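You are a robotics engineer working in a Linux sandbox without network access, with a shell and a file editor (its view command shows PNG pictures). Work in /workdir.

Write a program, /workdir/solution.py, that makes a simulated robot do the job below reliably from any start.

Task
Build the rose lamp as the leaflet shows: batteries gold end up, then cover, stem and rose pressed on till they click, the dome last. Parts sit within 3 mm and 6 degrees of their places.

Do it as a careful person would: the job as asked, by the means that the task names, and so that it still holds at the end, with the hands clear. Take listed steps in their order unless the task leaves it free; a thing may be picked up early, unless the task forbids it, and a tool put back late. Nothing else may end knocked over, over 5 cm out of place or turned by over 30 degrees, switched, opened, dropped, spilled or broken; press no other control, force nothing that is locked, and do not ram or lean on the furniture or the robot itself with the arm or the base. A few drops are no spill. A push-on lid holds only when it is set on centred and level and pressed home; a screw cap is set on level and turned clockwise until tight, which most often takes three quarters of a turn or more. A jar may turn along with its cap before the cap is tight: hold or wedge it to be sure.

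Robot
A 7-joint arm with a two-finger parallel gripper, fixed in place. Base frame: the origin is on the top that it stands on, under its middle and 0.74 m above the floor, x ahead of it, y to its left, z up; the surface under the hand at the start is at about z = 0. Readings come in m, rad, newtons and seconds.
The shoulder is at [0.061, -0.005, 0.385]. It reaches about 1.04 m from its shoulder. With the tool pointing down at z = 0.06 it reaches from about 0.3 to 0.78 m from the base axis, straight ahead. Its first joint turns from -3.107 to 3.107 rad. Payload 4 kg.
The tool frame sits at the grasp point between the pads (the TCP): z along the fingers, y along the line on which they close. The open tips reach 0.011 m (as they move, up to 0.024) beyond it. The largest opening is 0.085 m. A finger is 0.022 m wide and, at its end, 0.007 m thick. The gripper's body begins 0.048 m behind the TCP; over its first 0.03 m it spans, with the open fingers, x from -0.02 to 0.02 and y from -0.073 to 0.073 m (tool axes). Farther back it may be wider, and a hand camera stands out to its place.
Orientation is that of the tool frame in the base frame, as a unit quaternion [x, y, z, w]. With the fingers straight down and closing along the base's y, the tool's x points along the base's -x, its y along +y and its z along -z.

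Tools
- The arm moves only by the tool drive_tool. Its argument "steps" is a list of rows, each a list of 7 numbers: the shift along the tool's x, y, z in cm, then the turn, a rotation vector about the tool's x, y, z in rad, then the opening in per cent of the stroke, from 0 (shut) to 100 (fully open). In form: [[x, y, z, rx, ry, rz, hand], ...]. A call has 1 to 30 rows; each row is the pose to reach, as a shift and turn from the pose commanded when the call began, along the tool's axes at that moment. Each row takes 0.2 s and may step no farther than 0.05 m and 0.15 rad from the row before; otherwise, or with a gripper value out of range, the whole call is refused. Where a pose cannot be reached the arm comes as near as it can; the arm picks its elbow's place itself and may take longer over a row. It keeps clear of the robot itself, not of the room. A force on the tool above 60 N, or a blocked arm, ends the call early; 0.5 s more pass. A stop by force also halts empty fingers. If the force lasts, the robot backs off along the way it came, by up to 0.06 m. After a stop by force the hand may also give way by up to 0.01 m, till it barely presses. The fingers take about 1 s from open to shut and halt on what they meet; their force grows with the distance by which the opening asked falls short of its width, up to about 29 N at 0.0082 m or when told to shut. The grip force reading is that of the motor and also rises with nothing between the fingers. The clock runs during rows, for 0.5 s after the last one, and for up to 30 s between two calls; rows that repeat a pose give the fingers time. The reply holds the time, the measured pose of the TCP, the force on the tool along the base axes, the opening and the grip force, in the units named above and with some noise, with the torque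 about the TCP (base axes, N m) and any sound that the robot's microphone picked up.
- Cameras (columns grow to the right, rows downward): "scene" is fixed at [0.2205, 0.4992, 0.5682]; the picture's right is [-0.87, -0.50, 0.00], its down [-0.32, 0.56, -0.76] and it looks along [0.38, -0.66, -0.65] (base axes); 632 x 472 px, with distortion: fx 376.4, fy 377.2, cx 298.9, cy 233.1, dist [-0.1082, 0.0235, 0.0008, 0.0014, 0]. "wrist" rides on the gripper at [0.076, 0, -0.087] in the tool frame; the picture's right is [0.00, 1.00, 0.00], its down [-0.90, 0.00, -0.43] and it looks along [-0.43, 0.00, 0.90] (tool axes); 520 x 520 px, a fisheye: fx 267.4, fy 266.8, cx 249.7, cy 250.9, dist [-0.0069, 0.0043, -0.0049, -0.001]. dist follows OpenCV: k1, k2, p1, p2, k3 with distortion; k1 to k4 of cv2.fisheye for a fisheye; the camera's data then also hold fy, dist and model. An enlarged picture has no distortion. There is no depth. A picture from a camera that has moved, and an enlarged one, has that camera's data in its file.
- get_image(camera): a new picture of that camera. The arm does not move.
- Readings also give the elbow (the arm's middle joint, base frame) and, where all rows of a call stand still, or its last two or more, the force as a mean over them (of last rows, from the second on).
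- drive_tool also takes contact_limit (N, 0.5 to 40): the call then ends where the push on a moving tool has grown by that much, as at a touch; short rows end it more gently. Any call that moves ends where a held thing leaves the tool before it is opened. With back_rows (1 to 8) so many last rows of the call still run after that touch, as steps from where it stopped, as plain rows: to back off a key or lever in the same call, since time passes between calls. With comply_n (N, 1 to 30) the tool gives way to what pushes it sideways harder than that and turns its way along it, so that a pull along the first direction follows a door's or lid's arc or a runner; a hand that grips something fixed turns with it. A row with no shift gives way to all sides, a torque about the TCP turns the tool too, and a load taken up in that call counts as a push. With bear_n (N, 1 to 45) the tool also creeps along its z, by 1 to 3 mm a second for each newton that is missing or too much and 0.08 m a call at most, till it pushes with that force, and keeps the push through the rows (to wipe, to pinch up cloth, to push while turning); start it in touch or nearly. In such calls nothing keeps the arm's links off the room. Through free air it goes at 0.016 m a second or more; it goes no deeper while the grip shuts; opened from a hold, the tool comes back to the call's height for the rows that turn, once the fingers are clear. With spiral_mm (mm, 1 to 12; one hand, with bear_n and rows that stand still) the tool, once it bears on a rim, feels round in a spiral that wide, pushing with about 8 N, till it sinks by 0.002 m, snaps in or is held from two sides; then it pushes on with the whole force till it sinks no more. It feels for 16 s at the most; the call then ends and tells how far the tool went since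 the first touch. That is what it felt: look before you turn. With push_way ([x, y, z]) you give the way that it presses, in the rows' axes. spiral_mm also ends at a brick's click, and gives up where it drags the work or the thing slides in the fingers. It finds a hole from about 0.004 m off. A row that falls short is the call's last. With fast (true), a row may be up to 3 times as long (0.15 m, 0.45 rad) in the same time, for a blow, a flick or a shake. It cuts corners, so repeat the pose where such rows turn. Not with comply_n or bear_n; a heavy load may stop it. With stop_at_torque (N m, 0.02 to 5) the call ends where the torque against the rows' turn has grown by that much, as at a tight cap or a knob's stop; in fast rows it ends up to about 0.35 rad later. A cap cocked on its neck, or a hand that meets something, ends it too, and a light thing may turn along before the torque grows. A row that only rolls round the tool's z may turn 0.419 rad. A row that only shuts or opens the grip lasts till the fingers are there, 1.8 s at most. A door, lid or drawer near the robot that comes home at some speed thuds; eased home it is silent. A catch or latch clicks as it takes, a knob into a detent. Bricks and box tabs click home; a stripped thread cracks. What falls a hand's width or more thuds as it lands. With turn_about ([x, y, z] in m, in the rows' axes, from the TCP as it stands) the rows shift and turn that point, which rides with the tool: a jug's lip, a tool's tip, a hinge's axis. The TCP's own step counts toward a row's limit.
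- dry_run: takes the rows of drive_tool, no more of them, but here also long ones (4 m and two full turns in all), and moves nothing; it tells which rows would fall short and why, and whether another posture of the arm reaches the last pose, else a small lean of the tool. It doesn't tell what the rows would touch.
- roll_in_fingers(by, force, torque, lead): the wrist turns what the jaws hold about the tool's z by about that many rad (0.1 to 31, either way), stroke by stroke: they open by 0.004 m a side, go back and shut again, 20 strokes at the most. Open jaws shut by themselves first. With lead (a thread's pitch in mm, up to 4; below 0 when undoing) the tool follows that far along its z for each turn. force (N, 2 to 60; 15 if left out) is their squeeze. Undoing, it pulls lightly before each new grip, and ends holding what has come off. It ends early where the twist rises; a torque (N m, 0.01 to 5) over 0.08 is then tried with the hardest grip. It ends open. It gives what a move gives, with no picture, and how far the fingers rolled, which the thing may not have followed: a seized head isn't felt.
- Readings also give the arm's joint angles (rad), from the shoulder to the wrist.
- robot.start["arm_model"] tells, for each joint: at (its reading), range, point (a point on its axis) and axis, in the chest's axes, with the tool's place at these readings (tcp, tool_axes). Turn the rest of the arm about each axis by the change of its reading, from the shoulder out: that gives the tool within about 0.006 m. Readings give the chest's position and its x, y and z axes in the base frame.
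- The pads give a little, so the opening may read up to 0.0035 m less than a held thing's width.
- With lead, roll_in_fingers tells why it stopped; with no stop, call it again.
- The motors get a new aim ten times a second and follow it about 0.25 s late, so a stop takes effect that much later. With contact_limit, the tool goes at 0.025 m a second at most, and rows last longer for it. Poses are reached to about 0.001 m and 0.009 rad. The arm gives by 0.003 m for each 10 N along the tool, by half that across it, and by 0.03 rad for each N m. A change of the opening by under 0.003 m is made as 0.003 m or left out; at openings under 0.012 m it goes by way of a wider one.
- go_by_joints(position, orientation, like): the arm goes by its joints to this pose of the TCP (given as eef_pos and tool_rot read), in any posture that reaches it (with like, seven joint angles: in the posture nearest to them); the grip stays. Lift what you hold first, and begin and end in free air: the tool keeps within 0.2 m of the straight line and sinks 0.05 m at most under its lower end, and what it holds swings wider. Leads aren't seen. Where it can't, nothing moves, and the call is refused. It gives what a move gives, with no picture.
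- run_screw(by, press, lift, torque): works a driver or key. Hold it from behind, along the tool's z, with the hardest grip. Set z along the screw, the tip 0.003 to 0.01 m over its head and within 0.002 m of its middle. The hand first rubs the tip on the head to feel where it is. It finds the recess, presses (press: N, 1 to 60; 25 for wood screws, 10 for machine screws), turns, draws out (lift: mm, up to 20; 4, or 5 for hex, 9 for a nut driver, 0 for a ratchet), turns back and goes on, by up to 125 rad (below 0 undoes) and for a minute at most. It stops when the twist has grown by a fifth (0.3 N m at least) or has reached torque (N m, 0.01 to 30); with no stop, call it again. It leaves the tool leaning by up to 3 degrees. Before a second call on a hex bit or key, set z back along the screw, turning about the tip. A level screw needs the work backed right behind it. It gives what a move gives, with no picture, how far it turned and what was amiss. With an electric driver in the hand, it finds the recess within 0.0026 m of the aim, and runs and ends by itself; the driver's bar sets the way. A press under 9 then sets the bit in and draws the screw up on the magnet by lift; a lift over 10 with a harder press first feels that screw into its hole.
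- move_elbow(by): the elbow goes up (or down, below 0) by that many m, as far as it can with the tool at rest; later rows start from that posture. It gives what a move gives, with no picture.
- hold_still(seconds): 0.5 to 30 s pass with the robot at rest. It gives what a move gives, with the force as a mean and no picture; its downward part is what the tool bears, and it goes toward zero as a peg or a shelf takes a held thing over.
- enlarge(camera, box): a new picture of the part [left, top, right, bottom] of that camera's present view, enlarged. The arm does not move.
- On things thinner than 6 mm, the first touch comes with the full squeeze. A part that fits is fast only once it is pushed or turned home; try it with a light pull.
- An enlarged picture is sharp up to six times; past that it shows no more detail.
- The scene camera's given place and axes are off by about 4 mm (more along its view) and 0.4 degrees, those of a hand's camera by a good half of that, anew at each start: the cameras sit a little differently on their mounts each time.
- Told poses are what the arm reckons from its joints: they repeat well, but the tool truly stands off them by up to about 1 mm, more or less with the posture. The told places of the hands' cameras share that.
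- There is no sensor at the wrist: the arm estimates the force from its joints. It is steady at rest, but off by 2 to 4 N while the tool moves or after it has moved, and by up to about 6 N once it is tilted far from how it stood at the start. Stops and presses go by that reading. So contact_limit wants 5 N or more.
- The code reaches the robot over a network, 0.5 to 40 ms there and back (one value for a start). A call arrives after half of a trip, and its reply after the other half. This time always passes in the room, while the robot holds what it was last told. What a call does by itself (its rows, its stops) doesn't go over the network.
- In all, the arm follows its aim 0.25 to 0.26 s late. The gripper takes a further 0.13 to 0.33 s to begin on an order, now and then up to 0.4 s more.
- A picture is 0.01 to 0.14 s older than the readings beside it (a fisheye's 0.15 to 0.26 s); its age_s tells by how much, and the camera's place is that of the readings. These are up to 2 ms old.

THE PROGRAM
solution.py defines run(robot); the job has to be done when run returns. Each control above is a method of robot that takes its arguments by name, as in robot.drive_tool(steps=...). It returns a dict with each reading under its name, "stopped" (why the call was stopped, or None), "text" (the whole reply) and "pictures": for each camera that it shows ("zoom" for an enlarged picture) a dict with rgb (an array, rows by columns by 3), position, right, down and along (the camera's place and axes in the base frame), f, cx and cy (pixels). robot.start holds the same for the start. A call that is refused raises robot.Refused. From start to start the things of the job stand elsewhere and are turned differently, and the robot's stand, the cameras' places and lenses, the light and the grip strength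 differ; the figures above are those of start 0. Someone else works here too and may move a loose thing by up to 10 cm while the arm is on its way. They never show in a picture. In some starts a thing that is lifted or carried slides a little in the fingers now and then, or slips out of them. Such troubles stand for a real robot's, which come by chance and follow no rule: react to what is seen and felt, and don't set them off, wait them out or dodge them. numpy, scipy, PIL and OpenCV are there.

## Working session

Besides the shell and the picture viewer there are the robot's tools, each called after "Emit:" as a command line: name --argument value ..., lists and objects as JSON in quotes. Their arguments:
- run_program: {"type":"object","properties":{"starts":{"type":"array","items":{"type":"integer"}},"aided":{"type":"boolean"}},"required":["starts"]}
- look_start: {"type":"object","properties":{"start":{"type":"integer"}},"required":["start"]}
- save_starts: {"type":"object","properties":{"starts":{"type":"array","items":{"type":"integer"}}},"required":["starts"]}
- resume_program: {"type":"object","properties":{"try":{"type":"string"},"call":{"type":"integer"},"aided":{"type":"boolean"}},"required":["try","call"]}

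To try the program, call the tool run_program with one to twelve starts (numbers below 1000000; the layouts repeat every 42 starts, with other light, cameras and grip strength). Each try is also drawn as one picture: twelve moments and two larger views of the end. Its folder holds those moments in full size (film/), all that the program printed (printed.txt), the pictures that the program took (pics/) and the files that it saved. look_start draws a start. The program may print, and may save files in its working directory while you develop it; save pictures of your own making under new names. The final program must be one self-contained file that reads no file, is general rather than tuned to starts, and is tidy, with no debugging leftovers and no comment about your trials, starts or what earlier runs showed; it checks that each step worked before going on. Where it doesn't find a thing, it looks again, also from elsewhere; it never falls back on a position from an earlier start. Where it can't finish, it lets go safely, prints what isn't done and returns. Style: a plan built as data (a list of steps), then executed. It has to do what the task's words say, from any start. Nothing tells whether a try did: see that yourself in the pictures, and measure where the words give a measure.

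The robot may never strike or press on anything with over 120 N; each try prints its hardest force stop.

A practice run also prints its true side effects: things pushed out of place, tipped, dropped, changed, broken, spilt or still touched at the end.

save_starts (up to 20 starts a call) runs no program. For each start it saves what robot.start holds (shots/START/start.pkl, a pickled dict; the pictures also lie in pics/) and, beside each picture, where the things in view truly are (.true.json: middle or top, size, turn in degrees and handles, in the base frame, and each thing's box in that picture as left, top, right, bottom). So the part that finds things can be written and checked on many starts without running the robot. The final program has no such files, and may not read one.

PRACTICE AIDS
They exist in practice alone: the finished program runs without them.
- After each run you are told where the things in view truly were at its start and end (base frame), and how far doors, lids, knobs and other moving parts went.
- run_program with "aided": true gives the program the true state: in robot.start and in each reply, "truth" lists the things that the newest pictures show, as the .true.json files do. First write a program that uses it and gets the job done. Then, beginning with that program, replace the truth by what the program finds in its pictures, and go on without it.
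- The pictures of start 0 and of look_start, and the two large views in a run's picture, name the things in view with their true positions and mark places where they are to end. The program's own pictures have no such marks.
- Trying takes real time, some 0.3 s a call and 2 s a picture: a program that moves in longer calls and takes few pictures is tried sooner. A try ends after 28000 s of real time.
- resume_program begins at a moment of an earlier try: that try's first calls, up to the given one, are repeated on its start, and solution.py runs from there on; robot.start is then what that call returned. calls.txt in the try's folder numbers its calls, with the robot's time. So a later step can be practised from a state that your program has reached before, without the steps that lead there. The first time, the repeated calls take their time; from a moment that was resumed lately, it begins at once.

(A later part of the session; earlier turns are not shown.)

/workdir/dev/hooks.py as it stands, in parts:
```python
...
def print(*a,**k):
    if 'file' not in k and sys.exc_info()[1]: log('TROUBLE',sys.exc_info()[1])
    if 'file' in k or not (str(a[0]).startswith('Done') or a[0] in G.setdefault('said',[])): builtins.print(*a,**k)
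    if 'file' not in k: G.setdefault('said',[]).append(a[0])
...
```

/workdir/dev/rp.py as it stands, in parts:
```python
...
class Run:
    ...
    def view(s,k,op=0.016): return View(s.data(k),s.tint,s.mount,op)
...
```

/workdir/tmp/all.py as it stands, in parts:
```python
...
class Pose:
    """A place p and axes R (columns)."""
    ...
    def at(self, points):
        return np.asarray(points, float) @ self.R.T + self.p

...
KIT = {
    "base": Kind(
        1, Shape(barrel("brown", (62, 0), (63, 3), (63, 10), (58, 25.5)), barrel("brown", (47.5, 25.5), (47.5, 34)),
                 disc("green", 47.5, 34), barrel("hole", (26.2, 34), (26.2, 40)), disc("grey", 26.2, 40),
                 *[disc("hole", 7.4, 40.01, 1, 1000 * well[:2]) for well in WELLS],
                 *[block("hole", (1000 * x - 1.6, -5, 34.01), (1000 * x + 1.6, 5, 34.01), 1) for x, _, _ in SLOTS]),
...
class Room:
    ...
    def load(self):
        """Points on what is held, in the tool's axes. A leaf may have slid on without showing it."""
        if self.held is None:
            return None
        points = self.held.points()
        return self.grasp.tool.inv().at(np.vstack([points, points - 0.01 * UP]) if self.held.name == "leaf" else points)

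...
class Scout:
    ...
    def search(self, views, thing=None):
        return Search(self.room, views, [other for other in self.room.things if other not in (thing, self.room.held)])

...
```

View /workdir/tmp/a.png

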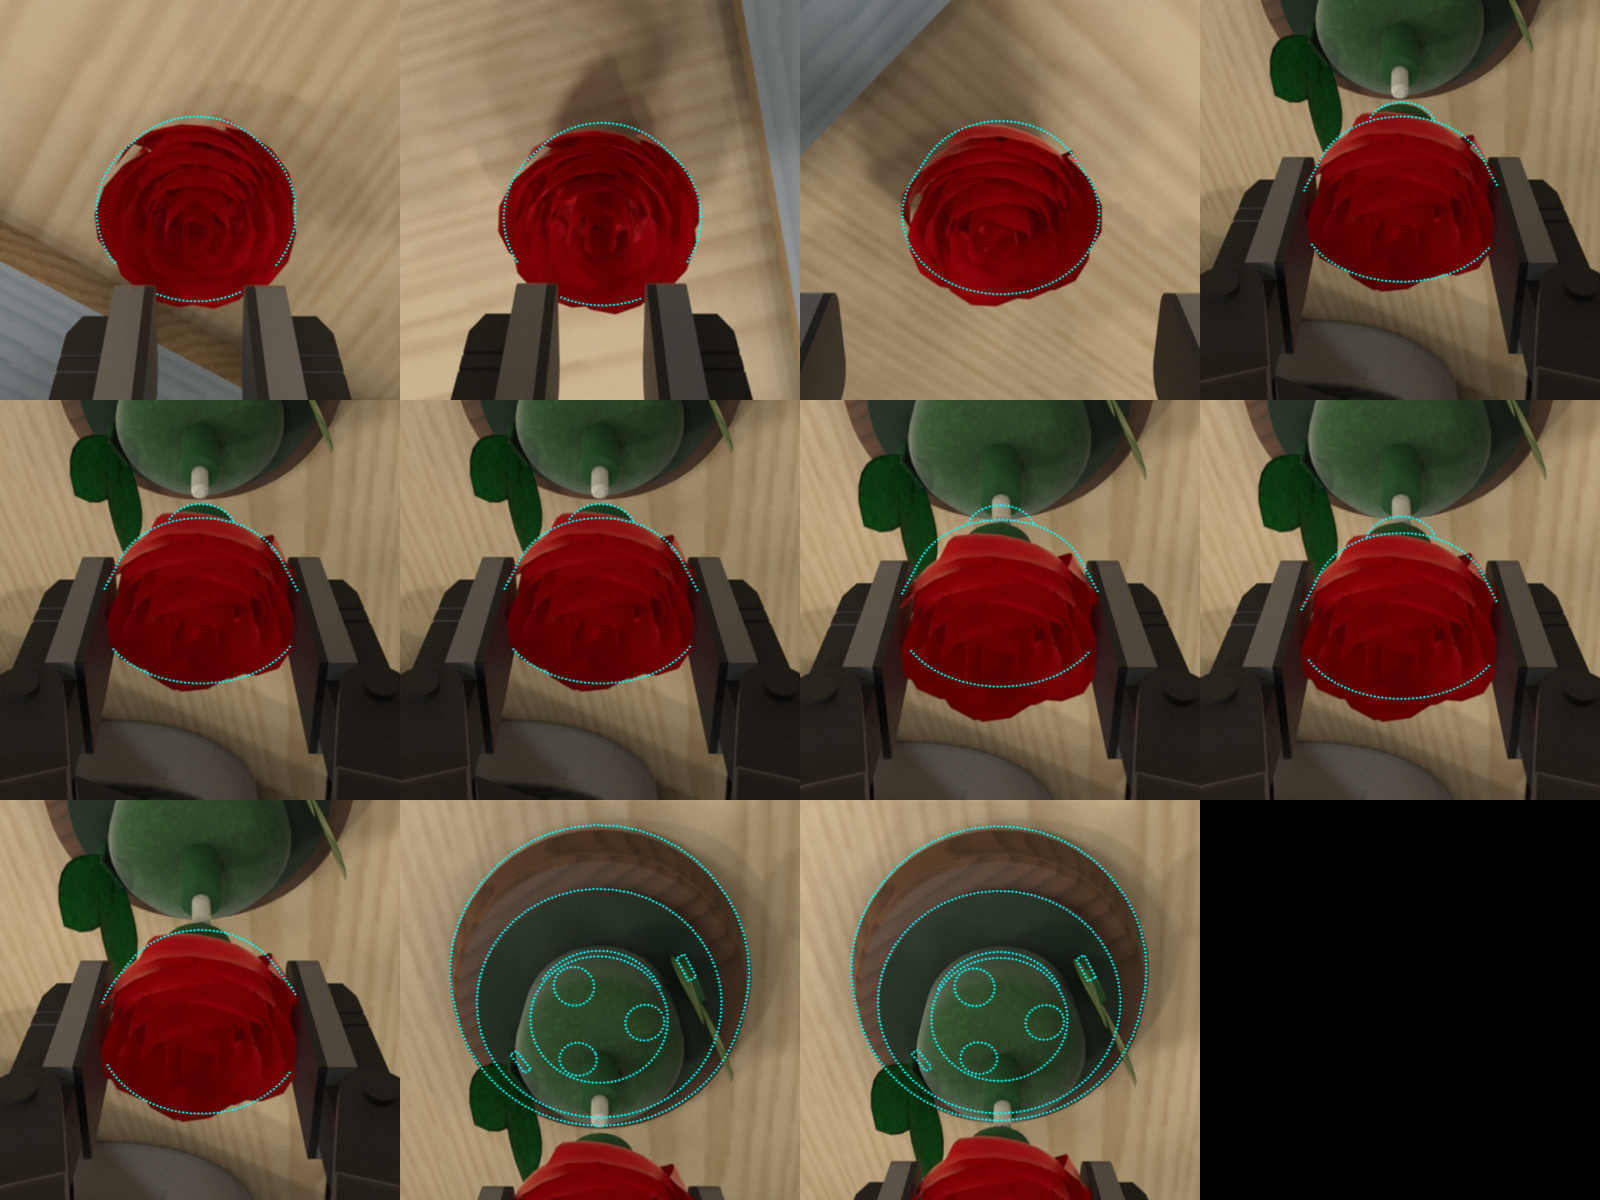

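```bash
cd /workdir && for f in runs/0{3[5-9],4[1-8]}*/log.txt; do grep -h "DRIFT\|picked" $f | awk -v f=$f '/picked/{n=0} /DRIFT/{ if(n++==0) print f, $0}' ; done | sed 's/runs.//; s/.log.txt//' | awk '{$3="";$4="";print}' | sort -k4,4 | cut -c1-90 | head -120
```

```text
035_start146 [245   DRIFT battery [0.7 0.5 3.1] -1
035_start147 [83   DRIFT battery [2.3 0.3 6.7] 0
036_start147 [92   DRIFT battery [-1. -0.4 3.3] -1
036_start148 [102   DRIFT battery [0.4 0.7 7.8] 0
036_start148 [234   DRIFT battery [1.7 0.4 4.5] -1
036_start168 [145   DRIFT battery [0.7 0.7 4.4] -1
036_start168 [211   DRIFT battery [1.2 0.4 7.7] -1
036_start173 [226   DRIFT battery [ 2.3 -0.2 3.9] -1
036_start173 [298   DRIFT battery [ 1.5 -0.2 6. ] 0
036_start173 [413   DRIFT battery [ 2.1 -0.6 0.7] -0
036_start173 [90   DRIFT battery [3.3 0.3 7.5] -1
036_start185 [212   DRIFT battery [ 0.6 -0.8 7. ] 0
036_start99 [149   DRIFT battery [-0. -0.6 6.6] -1
036_start99 [216   DRIFT battery [0.3 0.1 3.3] -1
038_start186 [209   DRIFT battery [1.2 0.1 4.9] -2
039_start190 [85   DRIFT battery [ 0.1 -0.1 3.7] -1
039_start191 [219   DRIFT battery [ 1.7 -0.2 2.5] -1
039_start191 [86   DRIFT battery [-0.1 -0.1 2.5] 0
045_start301 [120   DRIFT battery [ 0.6 -0.2 3.2] -1
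045_start303 [102   DRIFT battery [ 2.2 0.5 -0.1] 0
046_start317 [90   DRIFT battery [ 2.4 -0.1 8.2] -1
035_start146 [316   DRIFT cover [0.3 0.9 2.4] 0
035_start153 [301   DRIFT cover [ 1.2 -0.5 3. ] -1
036_start147 [287   DRIFT cover [0.6 0.4 4.3] 0
036_start148 [319   DRIFT cover [ 3. 0.3 11.7] 0
036_start168 [290   DRIFT cover [1. 0.5 9. ] 0
036_start173 [471   DRIFT cover [4.1 0. 8.9] 0
036_start175 [277   DRIFT cover [1.2 0.2 6.1] 0
036_start99 [284   DRIFT cover [ 1.7 -0.5 8.8] 0
037_start181 [308   DRIFT cover [ 1.6 -0.2 3.8] -1
038_start188 [287   DRIFT cover [0.7 0.1 5.5] -1
039_start190 [308   DRIFT cover [ 0.7 -0.4 6.1] -0
039_start195 [333   DRIFT cover [ 0.8 -0.3 2.7] 0
045_start300 [284   DRIFT cover [ 0.2 -0.1 5.6] -1
045_start303 [313   DRIFT cover [2.1 0.3 0.8] 1
046_start314 [310   DRIFT cover [0.2 0.3 4.1] 0
036_start148 [688   DRIFT dome [ 0.6 -0. 5.9] 0
036_start168 [697   DRIFT dome [ 1.1 -0.6 5.9] -1
036_start171 [702   DRIFT dome [1. 0.4 4.7] 0
036_start173 [870   DRIFT dome [2.1 0.3 7.9] 0
036_start173 [951   DRIFT dome [ 1.4 -0.2 9.7] 0
036_start175 [631   DRIFT dome [0.7 0.1 4.3] 0
036_start185 [696   DRIFT dome [4. 0. 7.] 0
037_start174 [564   DRIFT dome [ 2.5 -1. 3. ] 0
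037_start176 [869   DRIFT dome [-0.1 -3.1 2.5] -3
037_start178 [720   DRIFT dome [8.7 1.7 1.2] -7
037_start178 [859   DRIFT dome [-1.2 5. 5.3] -4
037_start180 [750   DRIFT dome [ 6.3 5. -5.7] -6
037_start181 [818   DRIFT dome [-5.3 4. 1.6] -3
038_start168 [644   DRIFT dome [1.1 0.8 4.6] 0
038_start169 [606   DRIFT dome [1.3 0.7 4.3] 0
038_start175 [621   DRIFT dome [ 0.6 -0.5 5.3] -1
038_start177 [674   DRIFT dome [-0. -0.1 6.8] 0
038_start177 [741   DRIFT dome [ 0.8 -0.1 7.2] 0
038_start179 [632   DRIFT dome [1.3 0.3 6. ] 0
038_start182 [601   DRIFT dome [ 2.2 -0.2 8.9] 0
038_start182 [687   DRIFT dome [0.2 0.1 7.6] 0
038_start183 [670   DRIFT dome [1.7 0.3 6. ] 0
038_start186 [620   DRIFT dome [ 1.1 -0.2 3.8] 0
038_start187 [647   DRIFT dome [0.9 0. 7.7] 0
038_start187 [731   DRIFT dome [ 1.5 -0.2 6.1] 0
038_start188 [752   DRIFT dome [-0.7 -0.7 0.9] -3
038_start189 [688   DRIFT dome [1.9 0. 6.2] 0
042_start41 [191   DRIFT dome [21.8 -2.9 19.1] -29
042_start41 [256   DRIFT dome [4.6 1.6 8.1] -9
042_start41 [314   DRIFT dome [-5.2 -0.2 2.3] -8
042_start8 [144   DRIFT dome [19. 0.7 13.8] -20
043_start22 [245   DRIFT dome [-6.8 -1.8 9.4] -12
043_start25 [224   DRIFT dome [30.7 -0.6 19.8] -35
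043_start25 [293   DRIFT dome [ 2. -0.9 5.6] -2
043_start29 [163   DRIFT dome [24.2 0.2 17.5] -29
043_start36 [150   DRIFT dome [27.1 -0. 12.9] -29
043_start40 [229   DRIFT dome [-11.6 2. 20.8] -23
043_start41 [196   DRIFT dome [28.8 0.5 13.2] -30
043_start41 [374   DRIFT dome [30.9 -0.4 13.5] -33
043_start41 [444   DRIFT dome [31.4 -0.1 14.6] -33
043_start41 [539   DRIFT dome [37.6 0.5 14. ] -39
043_start41 [615   DRIFT dome [-14.9 1.2 18.7] -23
043_start8 [160   DRIFT dome [25.1 0.9 17.9] -29
044_start19 [233   DRIFT dome [ 3.9 -0.2 5.1] -1
044_start34 [139   DRIFT dome [-7.5 -1.4 7.5] -11
044_start40 [173   DRIFT dome [5.5 1.6 4.7] -7
044_start5 [219   DRIFT dome [-6. -1.5 5.8] -5
044_start85 [182   DRIFT dome [27.2 -1.2 8.2] -27
045_start301 [449   DRIFT dome [ 0.6 -1.2 2. ] -2
046_start309 [644   DRIFT dome [ 0.7 -0.1 4.3] 0
048_start324 [768   DRIFT dome [2.9 0.4 1.9] -2
035_start147 [478   DRIFT leaf [ 4.4 -0.9 14.5] 0
035_start148 [474   DRIFT leaf [ 4.3 -0.5 14. ] 0
036_start147 [540   DRIFT leaf [3.7 0.7 8.6] 0
036_start148 [505   DRIFT leaf [1. 0.5 9.3] 0
036_start148 [566   DRIFT leaf [1.8 0.1 6.3] -1
036_start168 [497   DRIFT leaf [ 4.2 0.1 11.9] 0
036_start168 [572   DRIFT leaf [ 3.6 -0.5 7.9] 0
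036_start171 [522   DRIFT leaf [ 2.7 -0.6 10. ] 0
036_start171 [584   DRIFT leaf [ 3.4 -0.3 10.8] 0
036_start173 [624   DRIFT leaf [4.2 0.1 5.9] 0
036_start173 [735   DRIFT leaf [ 4.2 -0.1 5.8] 0
036_start175 [429   DRIFT leaf [ 5.3 -0.3 12.9] 0
036_start175 [501   DRIFT leaf [1.9 0.1 7.2] 0
036_start185 [487   DRIFT leaf [ 4.8 -0.5 9.5] -1
036_start185 [574   DRIFT leaf [-3.7 0.5 7.8] -1
036_start99 [493   DRIFT leaf [-4.4 0. 12.1] 0
036_start99 [607   DRIFT leaf [-3. -0.2 12. ] 0
046_start314 [617   DRIFT leaf [-4.5 0.1 10. ] 0
046_start317 [457   DRIFT leaf [ 2. -0.7 -1.1] -1
048_start171 [486   DRIFT leaf [ 5.5 0. 14.9] 0
036_start148 [627   DRIFT rose [-0.7 0.5 3. ] 0
036_start168 [638   DRIFT rose [0.9 0.1 4.5] -1
036_start173 [802   DRIFT rose [3. 0.5 6.6] -1
036_start175 [564   DRIFT rose [ 0.3 -0.2 2.8] 0
036_start185 [634   DRIFT rose [ 1.4 -0.7 4.3] -2
036_start99 [674   DRIFT rose [1.8 0.2 6.1] -1
037_start176 [564   DRIFT rose [-0.4 0.1 -1.1] 3
038_start188 [606   DRIFT rose [-0.9 -0.4 -4.5] -3
039_start191 [613   DRIFT rose [0.2 0.7 1.1] -3
039_start194 [524   DRIFT rose [ 0.3 -0.9 -2.6] -2
045_start300 [574   DRIFT rose [-1.7 -0.2 -4.2] -1
045_start40 [670   DRIFT rose [ 0.2 0.2 -3. ] -10
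046_start317 [583   DRIFT rose [-0.2 -0.8 2.5] 1
```

```bash
cd /workdir && for r in 038_start188 039_start194 045_start300 045_start40 037_start176 039_start191; do echo == $r; awk '/STEP press the rose/,/STEP set the dome/' runs/$r/log.txt | grep -v "board\|base share" | cut -c1-190; done
```

```text
== 038_start188
[575 p127 936/1056s] STEP press the rose on
[591 p132 962/1088s]   measure rose True floor 0.0 share 0.26 err[-1. -0.  0.] tilt 0/0 yaw 0/-19.0 
[591 p132 962/1088s]   pick rose w43 c0.1 lean 10 roll 0 ease 0.67 op 59 to [384.6  68.8  93. ]
[603 p133 988/1100s]   picked: last look share 0.20 moved [0.1 0.1 0. ] rot [-0.  0. -0.] op 41.5 g 43.0
[603 p133 988/1100s]   insert c0.1 lean 10 roll -0 ease 0.48 op 59
[606 p134 994/1106s]    hold share 0.12 best 0.25 moved [-0.9 -0.  -0.8] rot [0.  0.3 0. ] err[-0.9 -0.7 -3.4] tilt 1/4 yaw 144/123.0
[606 p134 994/1106s]    DRIFT rose [-0.9 -0.4 -4.5] -3
[611 p136 999/1117s]    hold share 0.15 best 0.27 moved [-0.1  0.  -0. ] rot [-0.   0.4  0. ] err[-1.1 -1.2 -4.5] tilt 1/3 yaw 144/124.0
[611 p136 999/1117s]    DRIFT rose [-0.8 -0.8 -5.1] -3
[616 p137 1008/1127s]       drive_tool {'bear_n': 14} p [388.6  69.2 132.2] F [-0.4, -1.4, 12.9] op 41.3  
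[617 p137 1011/1129s]       drive_tool {'bear_n': 18} p [389.1  68.7 128.2] F [-0.8, -0.8, 16.9] op 41.3  snap
[618 p137 1013/1132s]       drive_tool {'bear_n': 14} p [389.   68.6 128.2] F [-0.9, -0.4, 15.2] op 41.3  
[618 p137 1013/1132s]   inserted True left [ 1.1 -1.4 -3.6] F [-0.9, -0.4, 15.2]
[631 p140 1029/1146s]   seated 1.4 1.3 2.2 shares 0.35 0.32 err[0.4 0.3 1.3] tilt 2/2 yaw 18/124.0
[631 p140 1029/1146s] STEP set the dome over it all
== 039_start194
[489 p109 795/882s] STEP press the rose on
[504 p113 820/922s]   measure rose True floor 0.018 share 0.30 err[0.3 0.5 0. ] tilt 0/0 yaw 0/-145.0 
[510 p115 832/942s]   measure rose True floor 0.018 share 0.27 err[0.2 0.6 0. ] tilt 0/0 yaw 0/-145.0 
[510 p115 832/943s]   pick rose w43 c0.1 lean 10 roll 0 ease 0.34 op 59 to [371.4  71.5  93. ]
[521 p116 853/952s]   picked: last look share 0.24 moved [ 0.4 -0.2  0. ] rot [ 0. -0. -0.] op 41.9 g 25.3
[521 p116 853/952s]   insert c0.1 lean 10 roll -0 ease 0.43 op 59
[524 p117 860/959s]    hold share 0.21 best 0.30 moved [-0.7 -0.5 -1.8] rot [ 0.1 -0.9 -0. ] err[-1.  -0.6 -0.4] tilt 1/2 yaw -163/53.0
[524 p117 860/959s]    DRIFT rose [ 0.3 -0.9 -2.6] -2
[529 p119 865/967s]    hold share 0.26 best 0.30 moved [ 0.1  0.  -0.1] rot [-0.   0.3  0. ] err[-0.3  0.4 -0.7] tilt 0/2 yaw -163/53.0
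[529 p119 865/967s]    DRIFT rose [-0.2  0.1 -2.6] -1
[533 p120 871/973s]       drive_tool {'contact_limit': 9} p [372.8  71.1 137.4] F [0.7, -2.8, 2.4] op 41.6  touch 
[534 p120 874/976s]       drive_tool {'bear_n': 14} p [372.7  71.1 132.7] F [0.5, -1.1, 8.0] op 41.6  snap
[535 p120 876/978s]       drive_tool {'bear_n': 14} p [373.1  71.1 131.7] F [-1.1, -1.4, 14.3] op 41.6  
[535 p120 876/978s]   inserted True left [ 0.5 -0.5 -0.5] F [-1.1, -1.4, 14.3]
[548 p123 891/990s]   seated 0.8 1.4 4.8 shares 0.38 0.40 err[0.5 0.3 1.4] tilt 5/1 yaw -12/53.0
[548 p123 891/990s] STEP set the dome over it all
== 045_start300
[532 p121 826/835s] STEP press the rose on
[549 p126 848/863s]   measure dome True floor 0.0 share 0.48 err[-0.7 -0.6 -0.5] tilt 0/0 yaw 0/127.0 
[555 p128 864/878s]   measure rose True floor 0.018 share 0.28 err[-0.3 -0.9  0. ] tilt 0/0 yaw 0/-148.0 
[555 p128 864/879s]   pick rose w43 c0.1 lean 10 roll -0 ease 0.70 op 59 to [382.8 169.1  93. ]
[566 p129 883/888s]   picked: last look share 0.27 moved [0.1 0.1 0. ] rot [-0. -0. -0.] op 41.6 g 3.7
[566 p129 883/888s]   insert c0.1 lean 10 roll -0 ease 0.53 op 59
[569 p130 888/895s]    hold share 0.30 best 0.33 moved [ 0.  -0.1  0.3] rot [ 0.1  0.1 -0. ] err[0.  0.1 0.9] tilt 0/0 yaw -145/68.0
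[574 p132 893/904s]    hold share 0.31 best 0.31 moved [-2.9  0.  -3.2] rot [-0.  -1.2  0. ] err[-1.  -0.6 -1.3] tilt 1/1 yaw -145/68.0
[574 p132 893/904s]    DRIFT rose [-1.7 -0.2 -4.2] -1
[581 p133 902/915s]       drive_tool {'contact_limit': 9} p [385.5 170.  134.3] F [-1.1, 1.0, 0.5] op 41.6  touch 
[582 p133 905/918s]       drive_tool {'bear_n': 14} p [386.3 170.3 129.5] F [-3.1, -1.0, 12.0] op 41.6  snap
[583 p133 907/922s]       drive_tool {'bear_n': 14} p [386.5 170.1 129.3] F [-3.4, -1.4, 15.7] op 41.6  
[583 p133 907/922s]   inserted True left [ 0.4 -0.4 -0.9] F [-3.4, -1.4, 15.7]
[594 p136 920/935s]   seated 1.1 1.3 3.1 shares 0.38 0.40 err[-0.5  0.   1.3] tilt 3/1 yaw -15/68.0
[594 p136 920/935s] STEP set the dome over it all
== 045_start40
[622 p132 999/1057s] STEP press the rose on
[636 p136 1019/1079s]   measure dome True floor 0.0 share 0.52 err[ 0.8  0.5 -0.5] tilt 0/0 yaw -0/36.0 
[652 p140 1049/1108s]   measure rose True floor 0.0 share 0.29 err[0.3 0.2 1.4] tilt 9/0 yaw -3/-177.0 
[652 p140 1049/1109s]   pick rose w43 c0.1 lean 1 roll 0 ease 0.64 op 59 to [362.3 128.4  93. ]
[663 p141 1068/1120s]   picked: last look share 0.30 moved [-0.  -0.1 -0. ] rot [-0. -0.  0.] op 41.6 g 32.6
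[663 p141 1068/1120s]   insert c0.1 lean 10 roll 0 ease 0.40 op 59
[670 p142 1078/1129s]    hold share 0.27 best 0.30 moved [-1.8  0.  -0.8] rot [ 0.   0.2 -0. ] err[ 1.5 -0.9 -2.8] tilt 0/10 yaw 135/-40.0
[670 p142 1078/1129s]    DRIFT rose [ 0.2  0.2 -3. ] -10
[675 p144 1083/1137s]    hold share 0.29 best 0.30 moved [-0.1  0.2  0.1] rot [0.  0.1 0. ] err[ 1.1 -1.4 -1.9] tilt 0/10 yaw 135/-40.0
[675 p144 1083/1137s]    DRIFT rose [-0.1  1.  -2.2] -10
[682 p145 1091/1146s]       drive_tool {'contact_limit': 9} p [362.5 127.9 142.4] F [1.7, 2.1, 0.3] op 41.3  touch 
[683 p145 1101/1157s]       drive_tool {'bear_n': 14, 'spiral_mm': 4} p [364.9 123.1 135.7] F [1.7, 1.5, 0.1] op 41.3  it sank and bears again, or is held from two sides 
[684 p145 1104/1160s]       drive_tool {'bear_n': 14} p [366.1 123.3 134.4] F [1.1, 0.7, 14.9] op 41.3  
[685 p145 1106/1162s]       drive_tool {'bear_n': 18} p [366.1 123.  130.6] F [0.7, 0.2, 19.1] op 41.3  snap
[686 p145 1109/1165s]       drive_tool {'bear_n': 14} p [366.1 122.8 130.6] F [1.1, 0.6, 14.2] op 41.3  
[686 p145 1109/1165s]   inserted True left [ 3.9 -5.2 -2.3] F [1.1, 0.6, 14.2]
[699 p148 1126/1178s]   seated 3.3 1.6 3.7 shares 0.38 0.37 err[0.7 0.1 0.6] tilt 4/4 yaw -40/-41.0
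[699 p148 1126/1178s] STEP set the dome over it all
== 037_start176
[525 p118 872/1506s] STEP press the rose on
[542 p123 900/1537s]   measure rose True floor 0.0 share 0.42 err[ 0.2 -0.  -0. ] tilt 180/180 yaw 180/-44.0 
[542 p123 900/1559s]   pick rose w43 c0.8 lean 50 roll 0 ease 0.61 op 59 to [327.2 460.1  17.5]
[557 p124 934/1575s]   picked: last look share 0.45 moved [ 0.1 -0.  -0. ] rot [0. 0. 0.] op 42.8 g 31.2
[557 p124 934/1582s]   put down c0.7 lean 47 roll 0 ease 0.91 op 59 [327.2 460.1  17.5] [-0.9  0.5  0.1]
[564 p125 949/1593s]    hold share 0.54 best 0.54 moved [-1.7 -0.   1.3] rot [ 0.  -1.8  0. ] err[-2.4  1.3 -0.1] tilt 81/80 yaw 150/-129.0
[564 p125 949/1593s]    DRIFT rose [-0.4  0.1 -1.1] 3
[591 p131 995/1633s]   measure rose True floor 0.0 share 0.39 err[-0.9  0.7 -0.1] tilt 83/83 yaw 151/-125.0 
[591 p131 995/1634s]   pick rose w43 c0.7 lean 43 roll 0 ease 0.41 op 59 to [335.  173.3  93. ]
[606 p132 1024/1648s]   picked: last look share 0.38 moved [ 0.3 -0.1 -0. ] rot [ 0.   0.  -0.4] op 41.7 g 31.6
[606 p132 1024/1648s]   insert c0.5 lean 40 roll -0 ease 0.84 op 59
[609 p133 1030/1657s]    hold share 0.46 best 0.46 moved [ 0.1 -0.2 -0.2] rot [ 0.   1.6 -0. ] err[-0.4  0.4  1.2] tilt 2/1 yaw 169/-148.0
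[614 p135 1035/1665s]    hold share 0.46 best 0.49 moved [-0.3  0.2  0.3] rot [-0.  -0.5  0. ] err[-0.7 -0.4  0.9] tilt 1/2 yaw 168/-148.0
[621 p136 1043/1677s]       drive_tool {'contact_limit': 9} p [342.6 171.4 141. ] F [-0.7, -2.3, -0.1] op 41.7  touch 
[622 p136 1046/1680s]       drive_tool {'bear_n': 14} p [343.  171.4 134.6] F [-1.4, -4.4, 14.2] op 41.7  snap
[623 p136 1048/1682s]       drive_tool {'bear_n': 14} p [343.  171.4 134.6] F [-1.4, -4.5, 14.4] op 41.7  
[623 p136 1048/1682s]   inserted True left [ 0.4 -0.5  0.9] F [-1.4, -4.5, 14.4]
[638 p139 1068/1701s]   seated 0.7 1.0 3.0 shares 0.41 0.41 err[0.  0.2 1. ] tilt 3/1 yaw 3/-148.0
[638 p139 1068/1701s] STEP set the dome over it all
== 039_start191
[529 p120 847/1006s] STEP press the rose on
[546 p125 871/1045s]   measure rose True floor 0.0 share 0.51 err[-0.2  0.4 -0. ] tilt 180/180 yaw -180/-60.0 
[546 p125 871/1075s]   pick rose w43 c0.8 lean 50 roll 0 ease 0.64 op 59 to [409.9 392.8  17.5]
[561 p126 910/1090s]   picked: last look share 0.44 moved [ 0.2 -0.1 -0. ] rot [-0.  0. -0.] op 42.8 g 40.8
[561 p126 910/1131s]   put down c0.8 lean 47 roll -2 ease 0.74 op 59 [409.9 392.8  17.5] [-0.5  0.9  0.1]
[570 p127 933/1149s]    hold share 0.56 best 0.56 moved [-1.4 -0.2  2. ] rot [-0.1 -0.9 -0.1] err[-1.3  2.2 -0.1] tilt 82/83 yaw 120/-165.0
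[575 p127 945/1155s]       drive_tool {'contact_limit': 5} p [403.6 402.5  29.3] F [1.0, 0.2, 1.6] op 42.8  touch 
[595 p132 978/1190s]   measure rose True floor 0.0 share 0.38 err[ 0.1  1.2 -0.1] tilt 83/83 yaw 121/-172.0 
[595 p132 978/1191s]   pick rose w43 c0.6 lean 43 roll -0 ease 0.53 op 59 to [465.2  16.8  93. ]
[610 p133 1009/1205s]   picked: last look share 0.38 moved [-0.2 -0.1 -0. ] rot [-0.  -0.  -0.6] op 41.6 g 42.9
[610 p133 1009/1205s]   insert c0.5 lean 40 roll -0 ease 0.90 op 59
[613 p134 1015/1211s]    hold share 0.36 best 0.36 moved [ 1.   0.2 -0.2] rot [-0.1 -0.1  0.1] err[0.3 1.7 1.2] tilt 0/3 yaw -106/-91.0
[613 p134 1015/1211s]    DRIFT rose [0.2 0.7 1.1] -3
[618 p136 1020/1218s]    hold share 0.37 best 0.38 moved [-0.5  0.2 -0.6] rot [-0.  -0.1  0. ] err[0.1 1.3 1. ] tilt 0/3 yaw -106/-91.0
[618 p136 1020/1218s]    DRIFT rose [0.3 0.6 0.9] -3
[622 p137 1024/1224s]       drive_tool {'contact_limit': 9} p [466.4  22.9 146.2] F [1.1, 1.3, 0.9] op 41.6  touch 
[623 p137 1030/1230s]       drive_tool {'bear_n': 14, 'spiral_mm': 4} p [467.4  26.6 134.6] F [0.5, 0.1, 0.6] op 41.6  it sank and bears again, or is held from two sides snap
[624 p137 1033/1232s]       drive_tool {'bear_n': 14} p [468.1  26.8 134.6] F [-1.3, 1.9, 14.4] op 41.6  
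[624 p137 1033/1232s]   inserted True left [1.9 4.  1.2] F [-1.3, 1.9, 14.4]
[635 p140 1048/1244s]   seated 0.9 1.3 0.7 shares 0.42 0.43 err[0.3 0.2 1.3] tilt 1/2 yaw 40/-91.0
[635 p140 1048/1244s] STEP set the dome over it all
```

```bash
cd /workdir && python3 - <<'E'
import glob,re,collections
n=collections.Counter()
for f in sorted(glob.glob('runs/0[2-5]*/log.txt')):
    L=open(f).read()
    for part in L.split(' STEP ')[1:]:
        t=part.split('\n')[0]
        if t.startswith('press'):
            n[t]+=1
            tr=re.findall(r'TROUBLE (.*)',part)
            if 'inserted False' in part or any('does not' in x for x in tr): print(f[5:-8],t,part.count('inserted False'),tr)
print(n)
E
```

```text
024_start52 press the stem on 1 ['dropped']
024_start52 press the rose on 1 []
029_start103 press the stem on 1 []
029_start103 press the rose on 1 ['dropped']
029_start111 press the stem on 1 []
035_start153 press the stem on 1 []
048_start178 press the stem on 0 ['the part slipped out of the fingers', 'the stem does not sit right', 'a part is no longer where it was']
Counter({'press the cover on': 197, 'press the stem on': 194, 'press the rose on': 183})
```

```bash
cd /workdir && python3 - <<'E'
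import glob,re,collections
for name in ('rose','stem','cover'):
  rows=[]
  for f in sorted(glob.glob('runs/0[345]*/log.txt')):
    if int(f[5:8])<34: continue
    L=open(f).read()
    for part in L.split(' STEP ')[1:]:
        t=part.split('\n')[0]
        if t=='press the %s on'%name:
            for ins in part.split('  insert c')[1:]:
                lean=int(re.search(r'lean (\d+)',ins).group(1))
                m=re.search(r'inserted (\w+) left \[(.*?)\]',ins)
                if m: rows.append((lean,*map(float,m.group(2).split()),'spiral' in ins,f[5:-8]))
  import numpy as np
  a=np.array([r[:5] for r in rows],float)
  print(name,len(a))
  for lo,hi in((0,15),(15,35),(35,55),(55,100)):
    s=a[(a[:,0]>lo-1e-3)&(a[:,0]<=hi)]
    if len(s): print('  lean',lo,hi,len(s),'xy miss median %.1f p90 %.1f max %.1f'%tuple(np.percentile(np.hypot(s[:,1],s[:,2]),[50,90,100])),'z',np.round(np.percentile(s[:,3],[0,10,50,90,100]),1),'spiral %.2f'%s[:,4].mean())
  print('  worst',[(r[5],r[0],r[1:4]) for r in rows if np.hypot(r[1],r[2])>2.5])
E
```

```text
rose 102
  lean 0 15 76 xy miss median 1.0 p90 1.8 max 6.5 z [-3.6 -0.4  0.6  1.6  3.7] spiral 0.04
  lean 15 35 19 xy miss median 1.3 p90 1.7 max 1.8 z [0.  0.2 1.2 2.2 3.2] spiral 0.05
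  lean 35 55 7 xy miss median 1.1 p90 2.8 max 4.4 z [0.9 0.9 1.  1.4 1.5] spiral 0.14
  worst [('039_start191', 40, (1.9, 4.0, 1.2)), ('045_start40', 10, (3.9, -5.2, -2.3))]
stem 104
  lean 0 15 28 xy miss median 0.4 p90 0.7 max 0.9 z [-0.8 -0.5 -0.3  0.1  0.3] spiral 0.00
  lean 15 35 5 xy miss median 0.2 p90 0.7 max 0.8 z [-0.4 -0.4 -0.2 -0.   0.1] spiral 0.00
  lean 35 55 50 xy miss median 0.4 p90 0.7 max 1.3 z [-1.7 -1.  -0.4 -0.1  1.8] spiral 0.00
  lean 55 100 21 xy miss median 0.5 p90 0.8 max 1.6 z [-0.4 -0.3  0.1  0.6  4. ] spiral 0.05
  worst []
cover 104
  lean 0 15 85 xy miss median 0.4 p90 0.7 max 1.1 z [-2.7 -0.6  0.   0.4  5.2] spiral 0.01
  lean 15 35 19 xy miss median 0.4 p90 0.6 max 0.9 z [-1.  -0.4  0.   0.4  0.5] spiral 0.00
  worst []
```

```bash
cd /workdir && for r in 024_start52 029_start103 029_start111 035_start153; do echo == $r; grep -B9 -A7 "inserted False" runs/$r/log.txt | awk '/bear_n.: 22/{f=1} {a[NR]=$0; if(f){k[NR]=1;f=0}} END{for(i=1;i<=NR;i++){for(j=i-7;j<=i+5;j++) if(k[j]){print a[i];break}}}' | cut -c1-170; done
```

```text
== 024_start52
[519 p109 818/826s]    base share 0.69 moved [-0.3 -0.4  0. ] rot [-0. -0. -0.] err[ 1.2 -0.7  0. ] tilt 0/0 yaw -20/-19.0
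[524 p109 824/830s]       drive_tool {'contact_limit': 9} p [391.9 -27.8 107.3] F [2.9, 0.5, -4.7] op 12.2  touch 
[525 p109 842/844s]       drive_tool {'bear_n': 14, 'spiral_mm': 4} p [389.1 -28.3  97.3] F [0.1, 1.9, 6.9] op 12.2  
[526 p109 845/846s]       drive_tool {'bear_n': 14} p [389.3 -28.2  97.3] F [-0.3, 2.8, 13.8] op 12.2  
[527 p109 847/848s]       drive_tool {'bear_n': 18} p [389.3 -28.1  97.2] F [0.1, 1.6, 18.5] op 12.2  
[528 p109 850/850s]       drive_tool {'bear_n': 22} p [389.3 -28.2  97. ] F [-0.1, 1.6, 21.1] op 12.2  
[528 p109 850/850s]   inserted False left [-2.5 -0.5 -1.1] F [-0.1, 1.6, 21.1]
[543 p112 869/867s]   seated 1.2 1.2 0.7 shares 0.29 0.25 err[ 0.7 -0.3  1.2] tilt 1/180 yaw -19/-26.0
[547 p112 882/873s]       drive_tool {'bear_n': 14} p [378.3 -46.2 128.4] F [-0.6, 0.1, 16.1] op 0.0  
[548 p112 884/875s]       drive_tool {'bear_n': 18} p [378.3 -46.2 128.4] F [-0.9, 0.1, 16.3] op 0.0  
[549 p112 887/877s]       drive_tool {'bear_n': 22} p [378.3 -46.2 128.3] F [-0.7, 1.0, 21.0] op 0.0  
[550 p112 889/879s]       drive_tool {'bear_n': 30} p [378.4 -46.3 128.2] F [-1.9, 1.0, 29.4] op 0.0  
[559 p115 901/895s]   seated 0.6 1.0 0.8 shares 0.27 0.24 err[ 0.7 -0.7  1. ] tilt 1/180 yaw -19/-26.0
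[559 p115 901/895s] STEP push leaf 1 into its slot
--
[633 p132 1014/999s]   measure leaf True floor 0.018 share 0.63 err[1.2 0.2 0. ] tilt 0/0 yaw -0/-180.0 
[633 p132 1014/999s]   pick leaf w2 c0.2 lean 20 roll 0 ease 0.67 op 18 to [343.  -33.9  22. ]
[642 p133 1033/1009s]   picked: last look share 0.60 moved [0.1 0.1 0. ] rot [-0. -0.  0.] op 1.9 g 32.9
[788 p165 1253/1177s]    base share 0.84 moved [-0.1 -0.1  0. ] rot [ 0. -0. -0.] err[ 1.3 -0.4  0. ] tilt 0/0 yaw -20/-19.0
[793 p165 1260/1181s]       drive_tool {'contact_limit': 9} p [380.2 -47.6 143.2] F [0.4, -2.3, 0.2] op 42.9  touch 
[794 p165 1277/1194s]       drive_tool {'bear_n': 14, 'spiral_mm': 4} p [380.2 -47.1 133.3] F [0.5, -1.2, 6.7] op 42.9  
[795 p165 1279/1196s]       drive_tool {'bear_n': 14} p [380.5 -47.1 133.2] F [-0.6, -1.4, 14.1] op 42.9  
[796 p165 1282/1198s]       drive_tool {'bear_n': 18} p [380.7 -47.2 133.1] F [-1.7, -1.2, 18.9] op 42.9  
[797 p165 1284/1200s]       drive_tool {'bear_n': 22} p [380.7 -47.1 133.1] F [-0.7, -2.3, 21.1] op 42.9  
[797 p165 1284/1200s]   inserted False left [ 0.   0.8 -0.8] F [-0.7, -2.3, 21.1]
[808 p168 1298/1214s]   seated 1.5 1.5 4.2 shares 0.40 0.38 err[ 1.2 -0.6  1.5] tilt 4/0 yaw -20/-38.0
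[811 p168 1310/1219s]       drive_tool {'contact_limit': 9} p [379.1 -49.  157.5] F [0.9, -1.0, -1.2] op 0.0  touch 
[812 p168 1313/1222s]       drive_tool {'bear_n': 14} p [379.6 -48.8 157.3] F [-0.8, -1.5, 13.9] op 0.0  
[813 p168 1316/1224s]       drive_tool {'bear_n': 18} p [379.7 -48.9 157.4] F [-2.0, -1.1, 18.1] op 0.0  
[814 p168 1318/1227s]       drive_tool {'bear_n': 22} p [379.7 -49.1 157.3] F [-2.3, -0.1, 22.2] op 0.0  
[815 p168 1320/1230s]       drive_tool {'bear_n': 30} p [380.  -49.3 157.2] F [-3.4, 0.0, 30.4] op 0.0  
[824 p171 1331/1240s]   seated 1.7 1.3 4.6 shares 0.39 0.39 err[ 1.6 -0.5  1.4] tilt 5/0 yaw -19/-38.0
--
[851 p176 1374/1266s]   insert c0.1 lean 10 roll -0 ease 0.48 op 36
[854 p177 1378/1271s]    hold share 0.58 best 0.58 moved [-0.2 -0.2  0.2] rot [-0.2 -0.3  0. ] err[ 1.1 -0.1 -0.1] tilt 0/0 yaw 32/-135.0
[856 p178 1380/1273s]    base share 0.53 moved [1.1 0.9 0. ] rot [ 0.  -0.   0.1] err[ 2.3 -0.7  0. ] tilt 0/0 yaw -19/-19.0
[859 p179 1383/1277s]    hold share 0.60 best 0.60 moved [-0.1  0.3 -0.8] rot [-0. -0.  0.] err[ 0.6 -0.2  0.3] tilt 0/0 yaw 32/-135.0
== 029_start103
[455 p105 740/860s]    hold share 0.54 best 0.64 moved [-0.3  0.   0.1] rot [-0.  -0.1  0. ] err[-0.2 -0.1 -0.1] tilt 0/179 yaw 127/130.0
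[455 p105 740/860s]    DRIFT stem [-0.2  0.1  0.7] -178
[457 p106 742/862s]    base share 0.62 moved [ 1.1 -1.  -0. ] rot [-0.  -0.   0.3] err[0.1 0.  0. ] tilt 0/0 yaw 71/71.0
[463 p106 752/868s]       drive_tool {'bear_n': 14} p [440.2 132.5  92.9] F [-2.5, 4.1, 14.6] op 12.4  
[464 p106 755/871s]       drive_tool {'bear_n': 18} p [440.4 132.5  92.8] F [-3.3, 3.6, 17.0] op 12.4  
[465 p106 757/873s]       drive_tool {'bear_n': 22} p [440.5 132.4  92.5] F [-4.0, 3.8, 21.1] op 12.4  
[465 p106 757/873s]   inserted False left [ 0.1 -0.1 -0.6] F [-4.0, 3.8, 21.1]
[478 p109 776/892s]   seated 0.9 0.9 0.5 shares 0.21 0.17 err[0.2 0.7 0.9] tilt 0/180 yaw 70/130.0
[484 p109 794/899s]       drive_tool {'bear_n': 14} p [452.  112.2 127.4] F [-0.6, -0.2, 14.0] op 0.0  
[485 p109 796/901s]       drive_tool {'bear_n': 18} p [451.9 112.  127.3] F [-0.6, -0.1, 19.1] op 0.0  
[486 p109 799/902s]       drive_tool {'bear_n': 22} p [452.8 112.4 127.3] F [0.1, -0.2, 21.9] op 0.0  
[487 p109 801/904s]       drive_tool {'bear_n': 30} p [453.9 113.  127.5] F [-2.3, 0.2, 30.4] op 0.0  
[498 p112 816/923s]   seated 0.9 1.6 0.8 shares 0.19 0.15 err[0.5 0.9 1.6] tilt 1/180 yaw 70/130.0
[498 p112 816/923s] STEP push leaf 1 into its slot
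--
[520 p118 854/970s]   measure leaf True floor 0.018 share 0.58 err[-0.9 -0.3 -0. ] tilt 0/0 yaw 46/-135.0 
[520 p118 854/970s]   pick leaf w2 c0.2 lean 20 roll 0 ease 0.73 op 18 to [438.   75.6  22. ]
[532 p119 875/980s]   picked: last look share 0.62 moved [-0.1  0.4 -0. ] rot [ 0.  -0.  -1.7] op 1.9 g 28.2
[690 p156 1120/1182s]    base share 0.82 moved [-0.1  0.   0. ] rot [0. 0. 0.] err[-0.7  0.2  0. ] tilt 0/0 yaw 70/71.0
[695 p156 1126/1186s]       drive_tool {'contact_limit': 9} p [453.2 111.7 143.8] F [1.3, -0.3, 2.2] op 42.9  touch 
[696 p156 1143/1198s]       drive_tool {'bear_n': 14, 'spiral_mm': 4} p [453.4 111.6 134.2] F [0.4, 0.8, 7.0] op 42.9  
[697 p156 1146/1200s]       drive_tool {'bear_n': 14} p [453.8 111.5 134.1] F [-1.6, 1.2, 14.0] op 42.9  
[698 p156 1148/1202s]       drive_tool {'bear_n': 18} p [454.2 112.  134.1] F [-2.5, -0.2, 18.7] op 42.9  
[699 p156 1151/1204s]       drive_tool {'bear_n': 22} p [454.6 112.  134. ] F [-3.5, -0.4, 23.3] op 42.9  
[699 p156 1151/1204s]   inserted False left [ 1.8 -0.   1. ] F [-3.5, -0.4, 23.3]
[712 p159 1167/1216s]   seated 0.4 1.0 1.7 shares 0.30 0.28 err[0.  0.1 1. ] tilt 2/0 yaw 70/146.0
[718 p159 1186/1223s]       drive_tool {'bear_n': 14} p [452.2 111.8 156.3] F [-2.1, 0.2, 13.3] op 0.0  
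[719 p159 1188/1225s]       drive_tool {'bear_n': 18} p [452.3 111.9 156.3] F [-2.3, 0.1, 18.0] op 0.0  
[720 p159 1191/1226s]       drive_tool {'bear_n': 22} p [452.2 111.8 156.2] F [-2.7, 0.2, 22.0] op 0.0  
[721 p159 1193/1228s]       drive_tool {'bear_n': 30} p [453.  112.3 156.4] F [-3.5, -0.3, 30.2] op 0.0  
[730 p162 1205/1239s]   seated 0.3 1.8 1.9 shares 0.39 0.39 err[0.1 0.7 1.9] tilt 2/0 yaw 70/146.0
[730 p162 1205/1239s] STEP set the dome over it all
--
[763 p169 1259/1279s]   picked: last look share 0.49 moved [-0.1  0.1  0. ] rot [0. 0. 0.] op 19.7 g 34.6
[763 p169 1259/1279s]   insert c0.1 lean 10 roll -0 ease 0.74 op 36
[766 p170 1264/1284s]    hold share 0.57 best 0.57 moved [-0.6 -0.5  0.2] rot [ 0.2 -0.5 -0. ] err[0.3 0.3 0.2] tilt 0/0 yaw 37/-4.0
== 029_start111
[385 p89 628/735s]    hold share 0.82 best 0.83 moved [0.3 0.3 0.2] rot [-0.1 -0.2 -0.1] err[ 1.2 -0.1  1.1] tilt 0/1 yaw -30/150.0
[387 p90 630/737s]    base share 1.00 moved [-0.3  0.2  0. ] rot [ 0.   0.  -0.2] err[ 2.9 -0.8  0. ] tilt 0/0 yaw -113/-112.0
[392 p90 636/740s]       drive_tool {'contact_limit': 9} p [300.5 166.1 101.8] F [-0.6, -2.0, -0.5] op 11.5  touch 
[393 p90 638/742s]       drive_tool {'bear_n': 14} p [300.5 165.7 100.3] F [-3.1, -1.4, 13.9] op 11.5  
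[394 p90 641/743s]       drive_tool {'bear_n': 18} p [300.7 165.6  99.8] F [-4.2, -2.1, 18.3] op 11.5  
[395 p90 644/745s]       drive_tool {'bear_n': 22} p [301.1 165.2  99.4] F [-4.4, -1.9, 21.7] op 11.5  
[395 p90 644/745s]   inserted False left [ 0.5 -1.2  4.6] F [-4.4, -1.9, 21.7]
[411 p93 667/762s]   seated 0.4 5.6 0.3 shares 0.60 0.60 err[ 1.2 -0.6  0.6] tilt 0/0 yaw -113/152.0
[414 p93 676/765s]       drive_tool {'contact_limit': 9} p [318.4 155.7 133.2] F [0.1, 0.3, -0.6] op 0.0  touch 
[415 p93 678/767s]       drive_tool {'bear_n': 14} p [318.5 155.9 127.7] F [0.0, 0.8, 14.1] op 0.0  snap
[426 p96 691/783s]   seated 0.4 0.5 0.2 shares 0.57 0.57 err[ 1.1 -0.5  0.5] tilt 0/0 yaw -113/152.0
[426 p96 691/783s] STEP push leaf 1 into its slot
[432 p98 699/790s]   board 2 share 0.85 moved [-0.3 -1.9 -0. ] rot [0.  0.  0.1]
== 035_start153
[375 p84 583/609s]    base share 1.00 moved [-0.5 -0.   0. ] rot [0.  0.  0.1] err[1.6 0.2 0. ] tilt 0/0 yaw -113/-112.0
[380 p84 589/613s]       drive_tool {'contact_limit': 9} p [297.  165.2 107.2] F [1.6, -0.6, 0.9] op 11.6  touch 
[381 p84 592/615s]       drive_tool {'bear_n': 14, 'spiral_mm': 4} p [297.1 164.4 100. ] F [1.5, -0.1, 1.8] op 11.6  it sank and bears again, or is held from two sides 
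[382 p84 594/618s]       drive_tool {'bear_n': 14} p [297.3 164.2  99.6] F [-0.8, 0.9, 13.6] op 11.6  
[383 p84 597/619s]       drive_tool {'bear_n': 18} p [297.7 164.   99.3] F [-1.1, 1.5, 17.9] op 11.6  
[384 p84 599/622s]       drive_tool {'bear_n': 22} p [298.1 163.8  98.9] F [-1.0, 1.5, 22.8] op 11.6  
[384 p84 599/622s]   inserted False left [ 0.2 -1.6  4. ] F [-1.0, 1.5, 22.8]
[400 p87 623/641s]   seated 0.3 5.5 0.2 shares 0.73 0.73 err[0.9 0.9 0.5] tilt 0/0 yaw -113/161.0
[405 p87 637/646s]       drive_tool {'contact_limit': 9} p [317.6 156.5 133. ] F [0.5, 0.9, 2.7] op 0.0  touch 
[406 p87 639/648s]       drive_tool {'bear_n': 14} p [317.9 156.  127.3] F [-1.5, 0.0, 14.1] op 0.0  snap
[407 p87 641/649s] STEP push leaf 1 into its slot
[413 p89 649/659s]   board 2 share 0.63 moved [ 1.8 -1.2 -0. ] rot [-0.  0.  0.]
[419 p91 661/689s]   measure leaf True floor 0.018 share 0.72 err[0.6 0.6 0. ] tilt 0/0 yaw 45/-135.0 
```

```bash
cd /workdir/dev && cat > hs.py <<'E'
# test set of holds: picture, first hold, mount, true centre and tilt
from rp import *
import pickle
def cases(name,runs=('03[4-9]','04[1-8]','05*')):
    out=[]
    for f in sorted(sum((glob.glob(f'/workdir/runs/{r}_*/log.txt') for r in runs),[])):
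        d=os.path.dirname(f)
        try: fits=pickle.load(open(d+'/fits.pkl','rb'))
        except Exception: continue
        cur=None;op=None
        for l in open(f):
            m=re.match(r'\[\d+ p(\d+) .*?\]\s+pick (\w+) w(\d+)',l)
            if m: cur,w=m.group(2),int(m.group(3))/1000; first=True
            m=re.search(r'picked: .* op (\S+) g',l)
            if m: op=float(m.group(1))/1000
            m=re.match(r'\[\d+ p(\d+) .*?\]\s+hold share .*err\[(.*?)\] tilt (\d+)/(\d+)',l)
            if m and cur==name:
                k=int(m.group(1)); fs=[x for x in fits if x[0]==k and x[1]==[name]]
                if not fs: continue
                best=max(fs,key=lambda x:x[6]+0.25*(x is fs[0])); L=KIT[name].bulk[-1][-1]/1000
                est=Pose(best[4],best[5]).at([0,0,L/2]); err=np.array(m.group(2).split(),float)/1000
                out.append(dict(run=os.path.basename(d),k=k,start=Pose(fs[0][2],fs[0][3]),held=Pose(fs[min(1,len(fs)-1)][2],fs[min(1,len(fs)-1)][3]),est=Pose(best[4],best[5]),mount=fs[0][8],true=est-err,tilt=int(m.group(4)),w=w,op=op,L=L,err=err))
    return out
_runs={}
def view_of(c):
    r=_runs.get(c['run']) or _runs.setdefault(c['run'],Run(c['run']))
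    r.mount=c['mount']; return r.view(c['k'],c['op'])
if __name__=='__main__':
    for name in ('rose','stem','battery','cover'):
        cs=[c for c in cases(name) if c['tilt']<30]; e=np.array([c['err'] for c in cs])*1000; h=np.hypot(e[:,0],e[:,1])
        print(name,len(cs),'horizontal',np.percentile(h,[50,90,99,100]),'z',np.percentile(e[:,2],[0,5,50,95,100]))
        print('  ',[(c['run'],c['k'],round(x,1),c['tilt']) for c,x in zip(cs,h) if x>2.6 or c['tilt']>4][:40])
E
python3 hs.py
```

```text
rose 205 horizontal [0.7211 1.5172 2.1401 2.3345] z [-4.5  -0.58  0.7   2.2   4.3 ]
   [('045_start40', 142, np.float64(1.7), 10), ('045_start40', 144, np.float64(1.8), 10)]
stem 223 horizontal [1.063  1.9849 3.2661 3.7537] z [-3.9 -1.1 -0.3  0.9  5.5]
   [('036_start148', 97, np.float64(3.4), 1), ('045_start301', 206, np.float64(2.8), 0), ('048_start178', 74, np.float64(3.8), 9), ('048_start178', 76, np.float64(3.7), 7), ('048_start304', 76, np.float64(2.7), 1)]
battery 637 horizontal [0.7071 1.3228 2.6647 4.3417] z [-4.5 -1.   0.2  1.5  8.5]
   [('036_start148', 25, np.float64(2.9), 0), ('036_start148', 29, np.float64(3.0), 1), ('036_start173', 21, np.float64(4.3), 1), ('036_start173', 23, np.float64(4.3), 2), ('036_start173', 25, np.float64(3.5), 2), ('046_start312', 40, np.float64(2.7), 1), ('046_start317', 20, np.float64(2.8), 1)]
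cover 323 horizontal [0.6083 1.1662 1.7061 1.9849] z [-1.6  -0.8  -0.3   0.39  0.7 ]
   []
```

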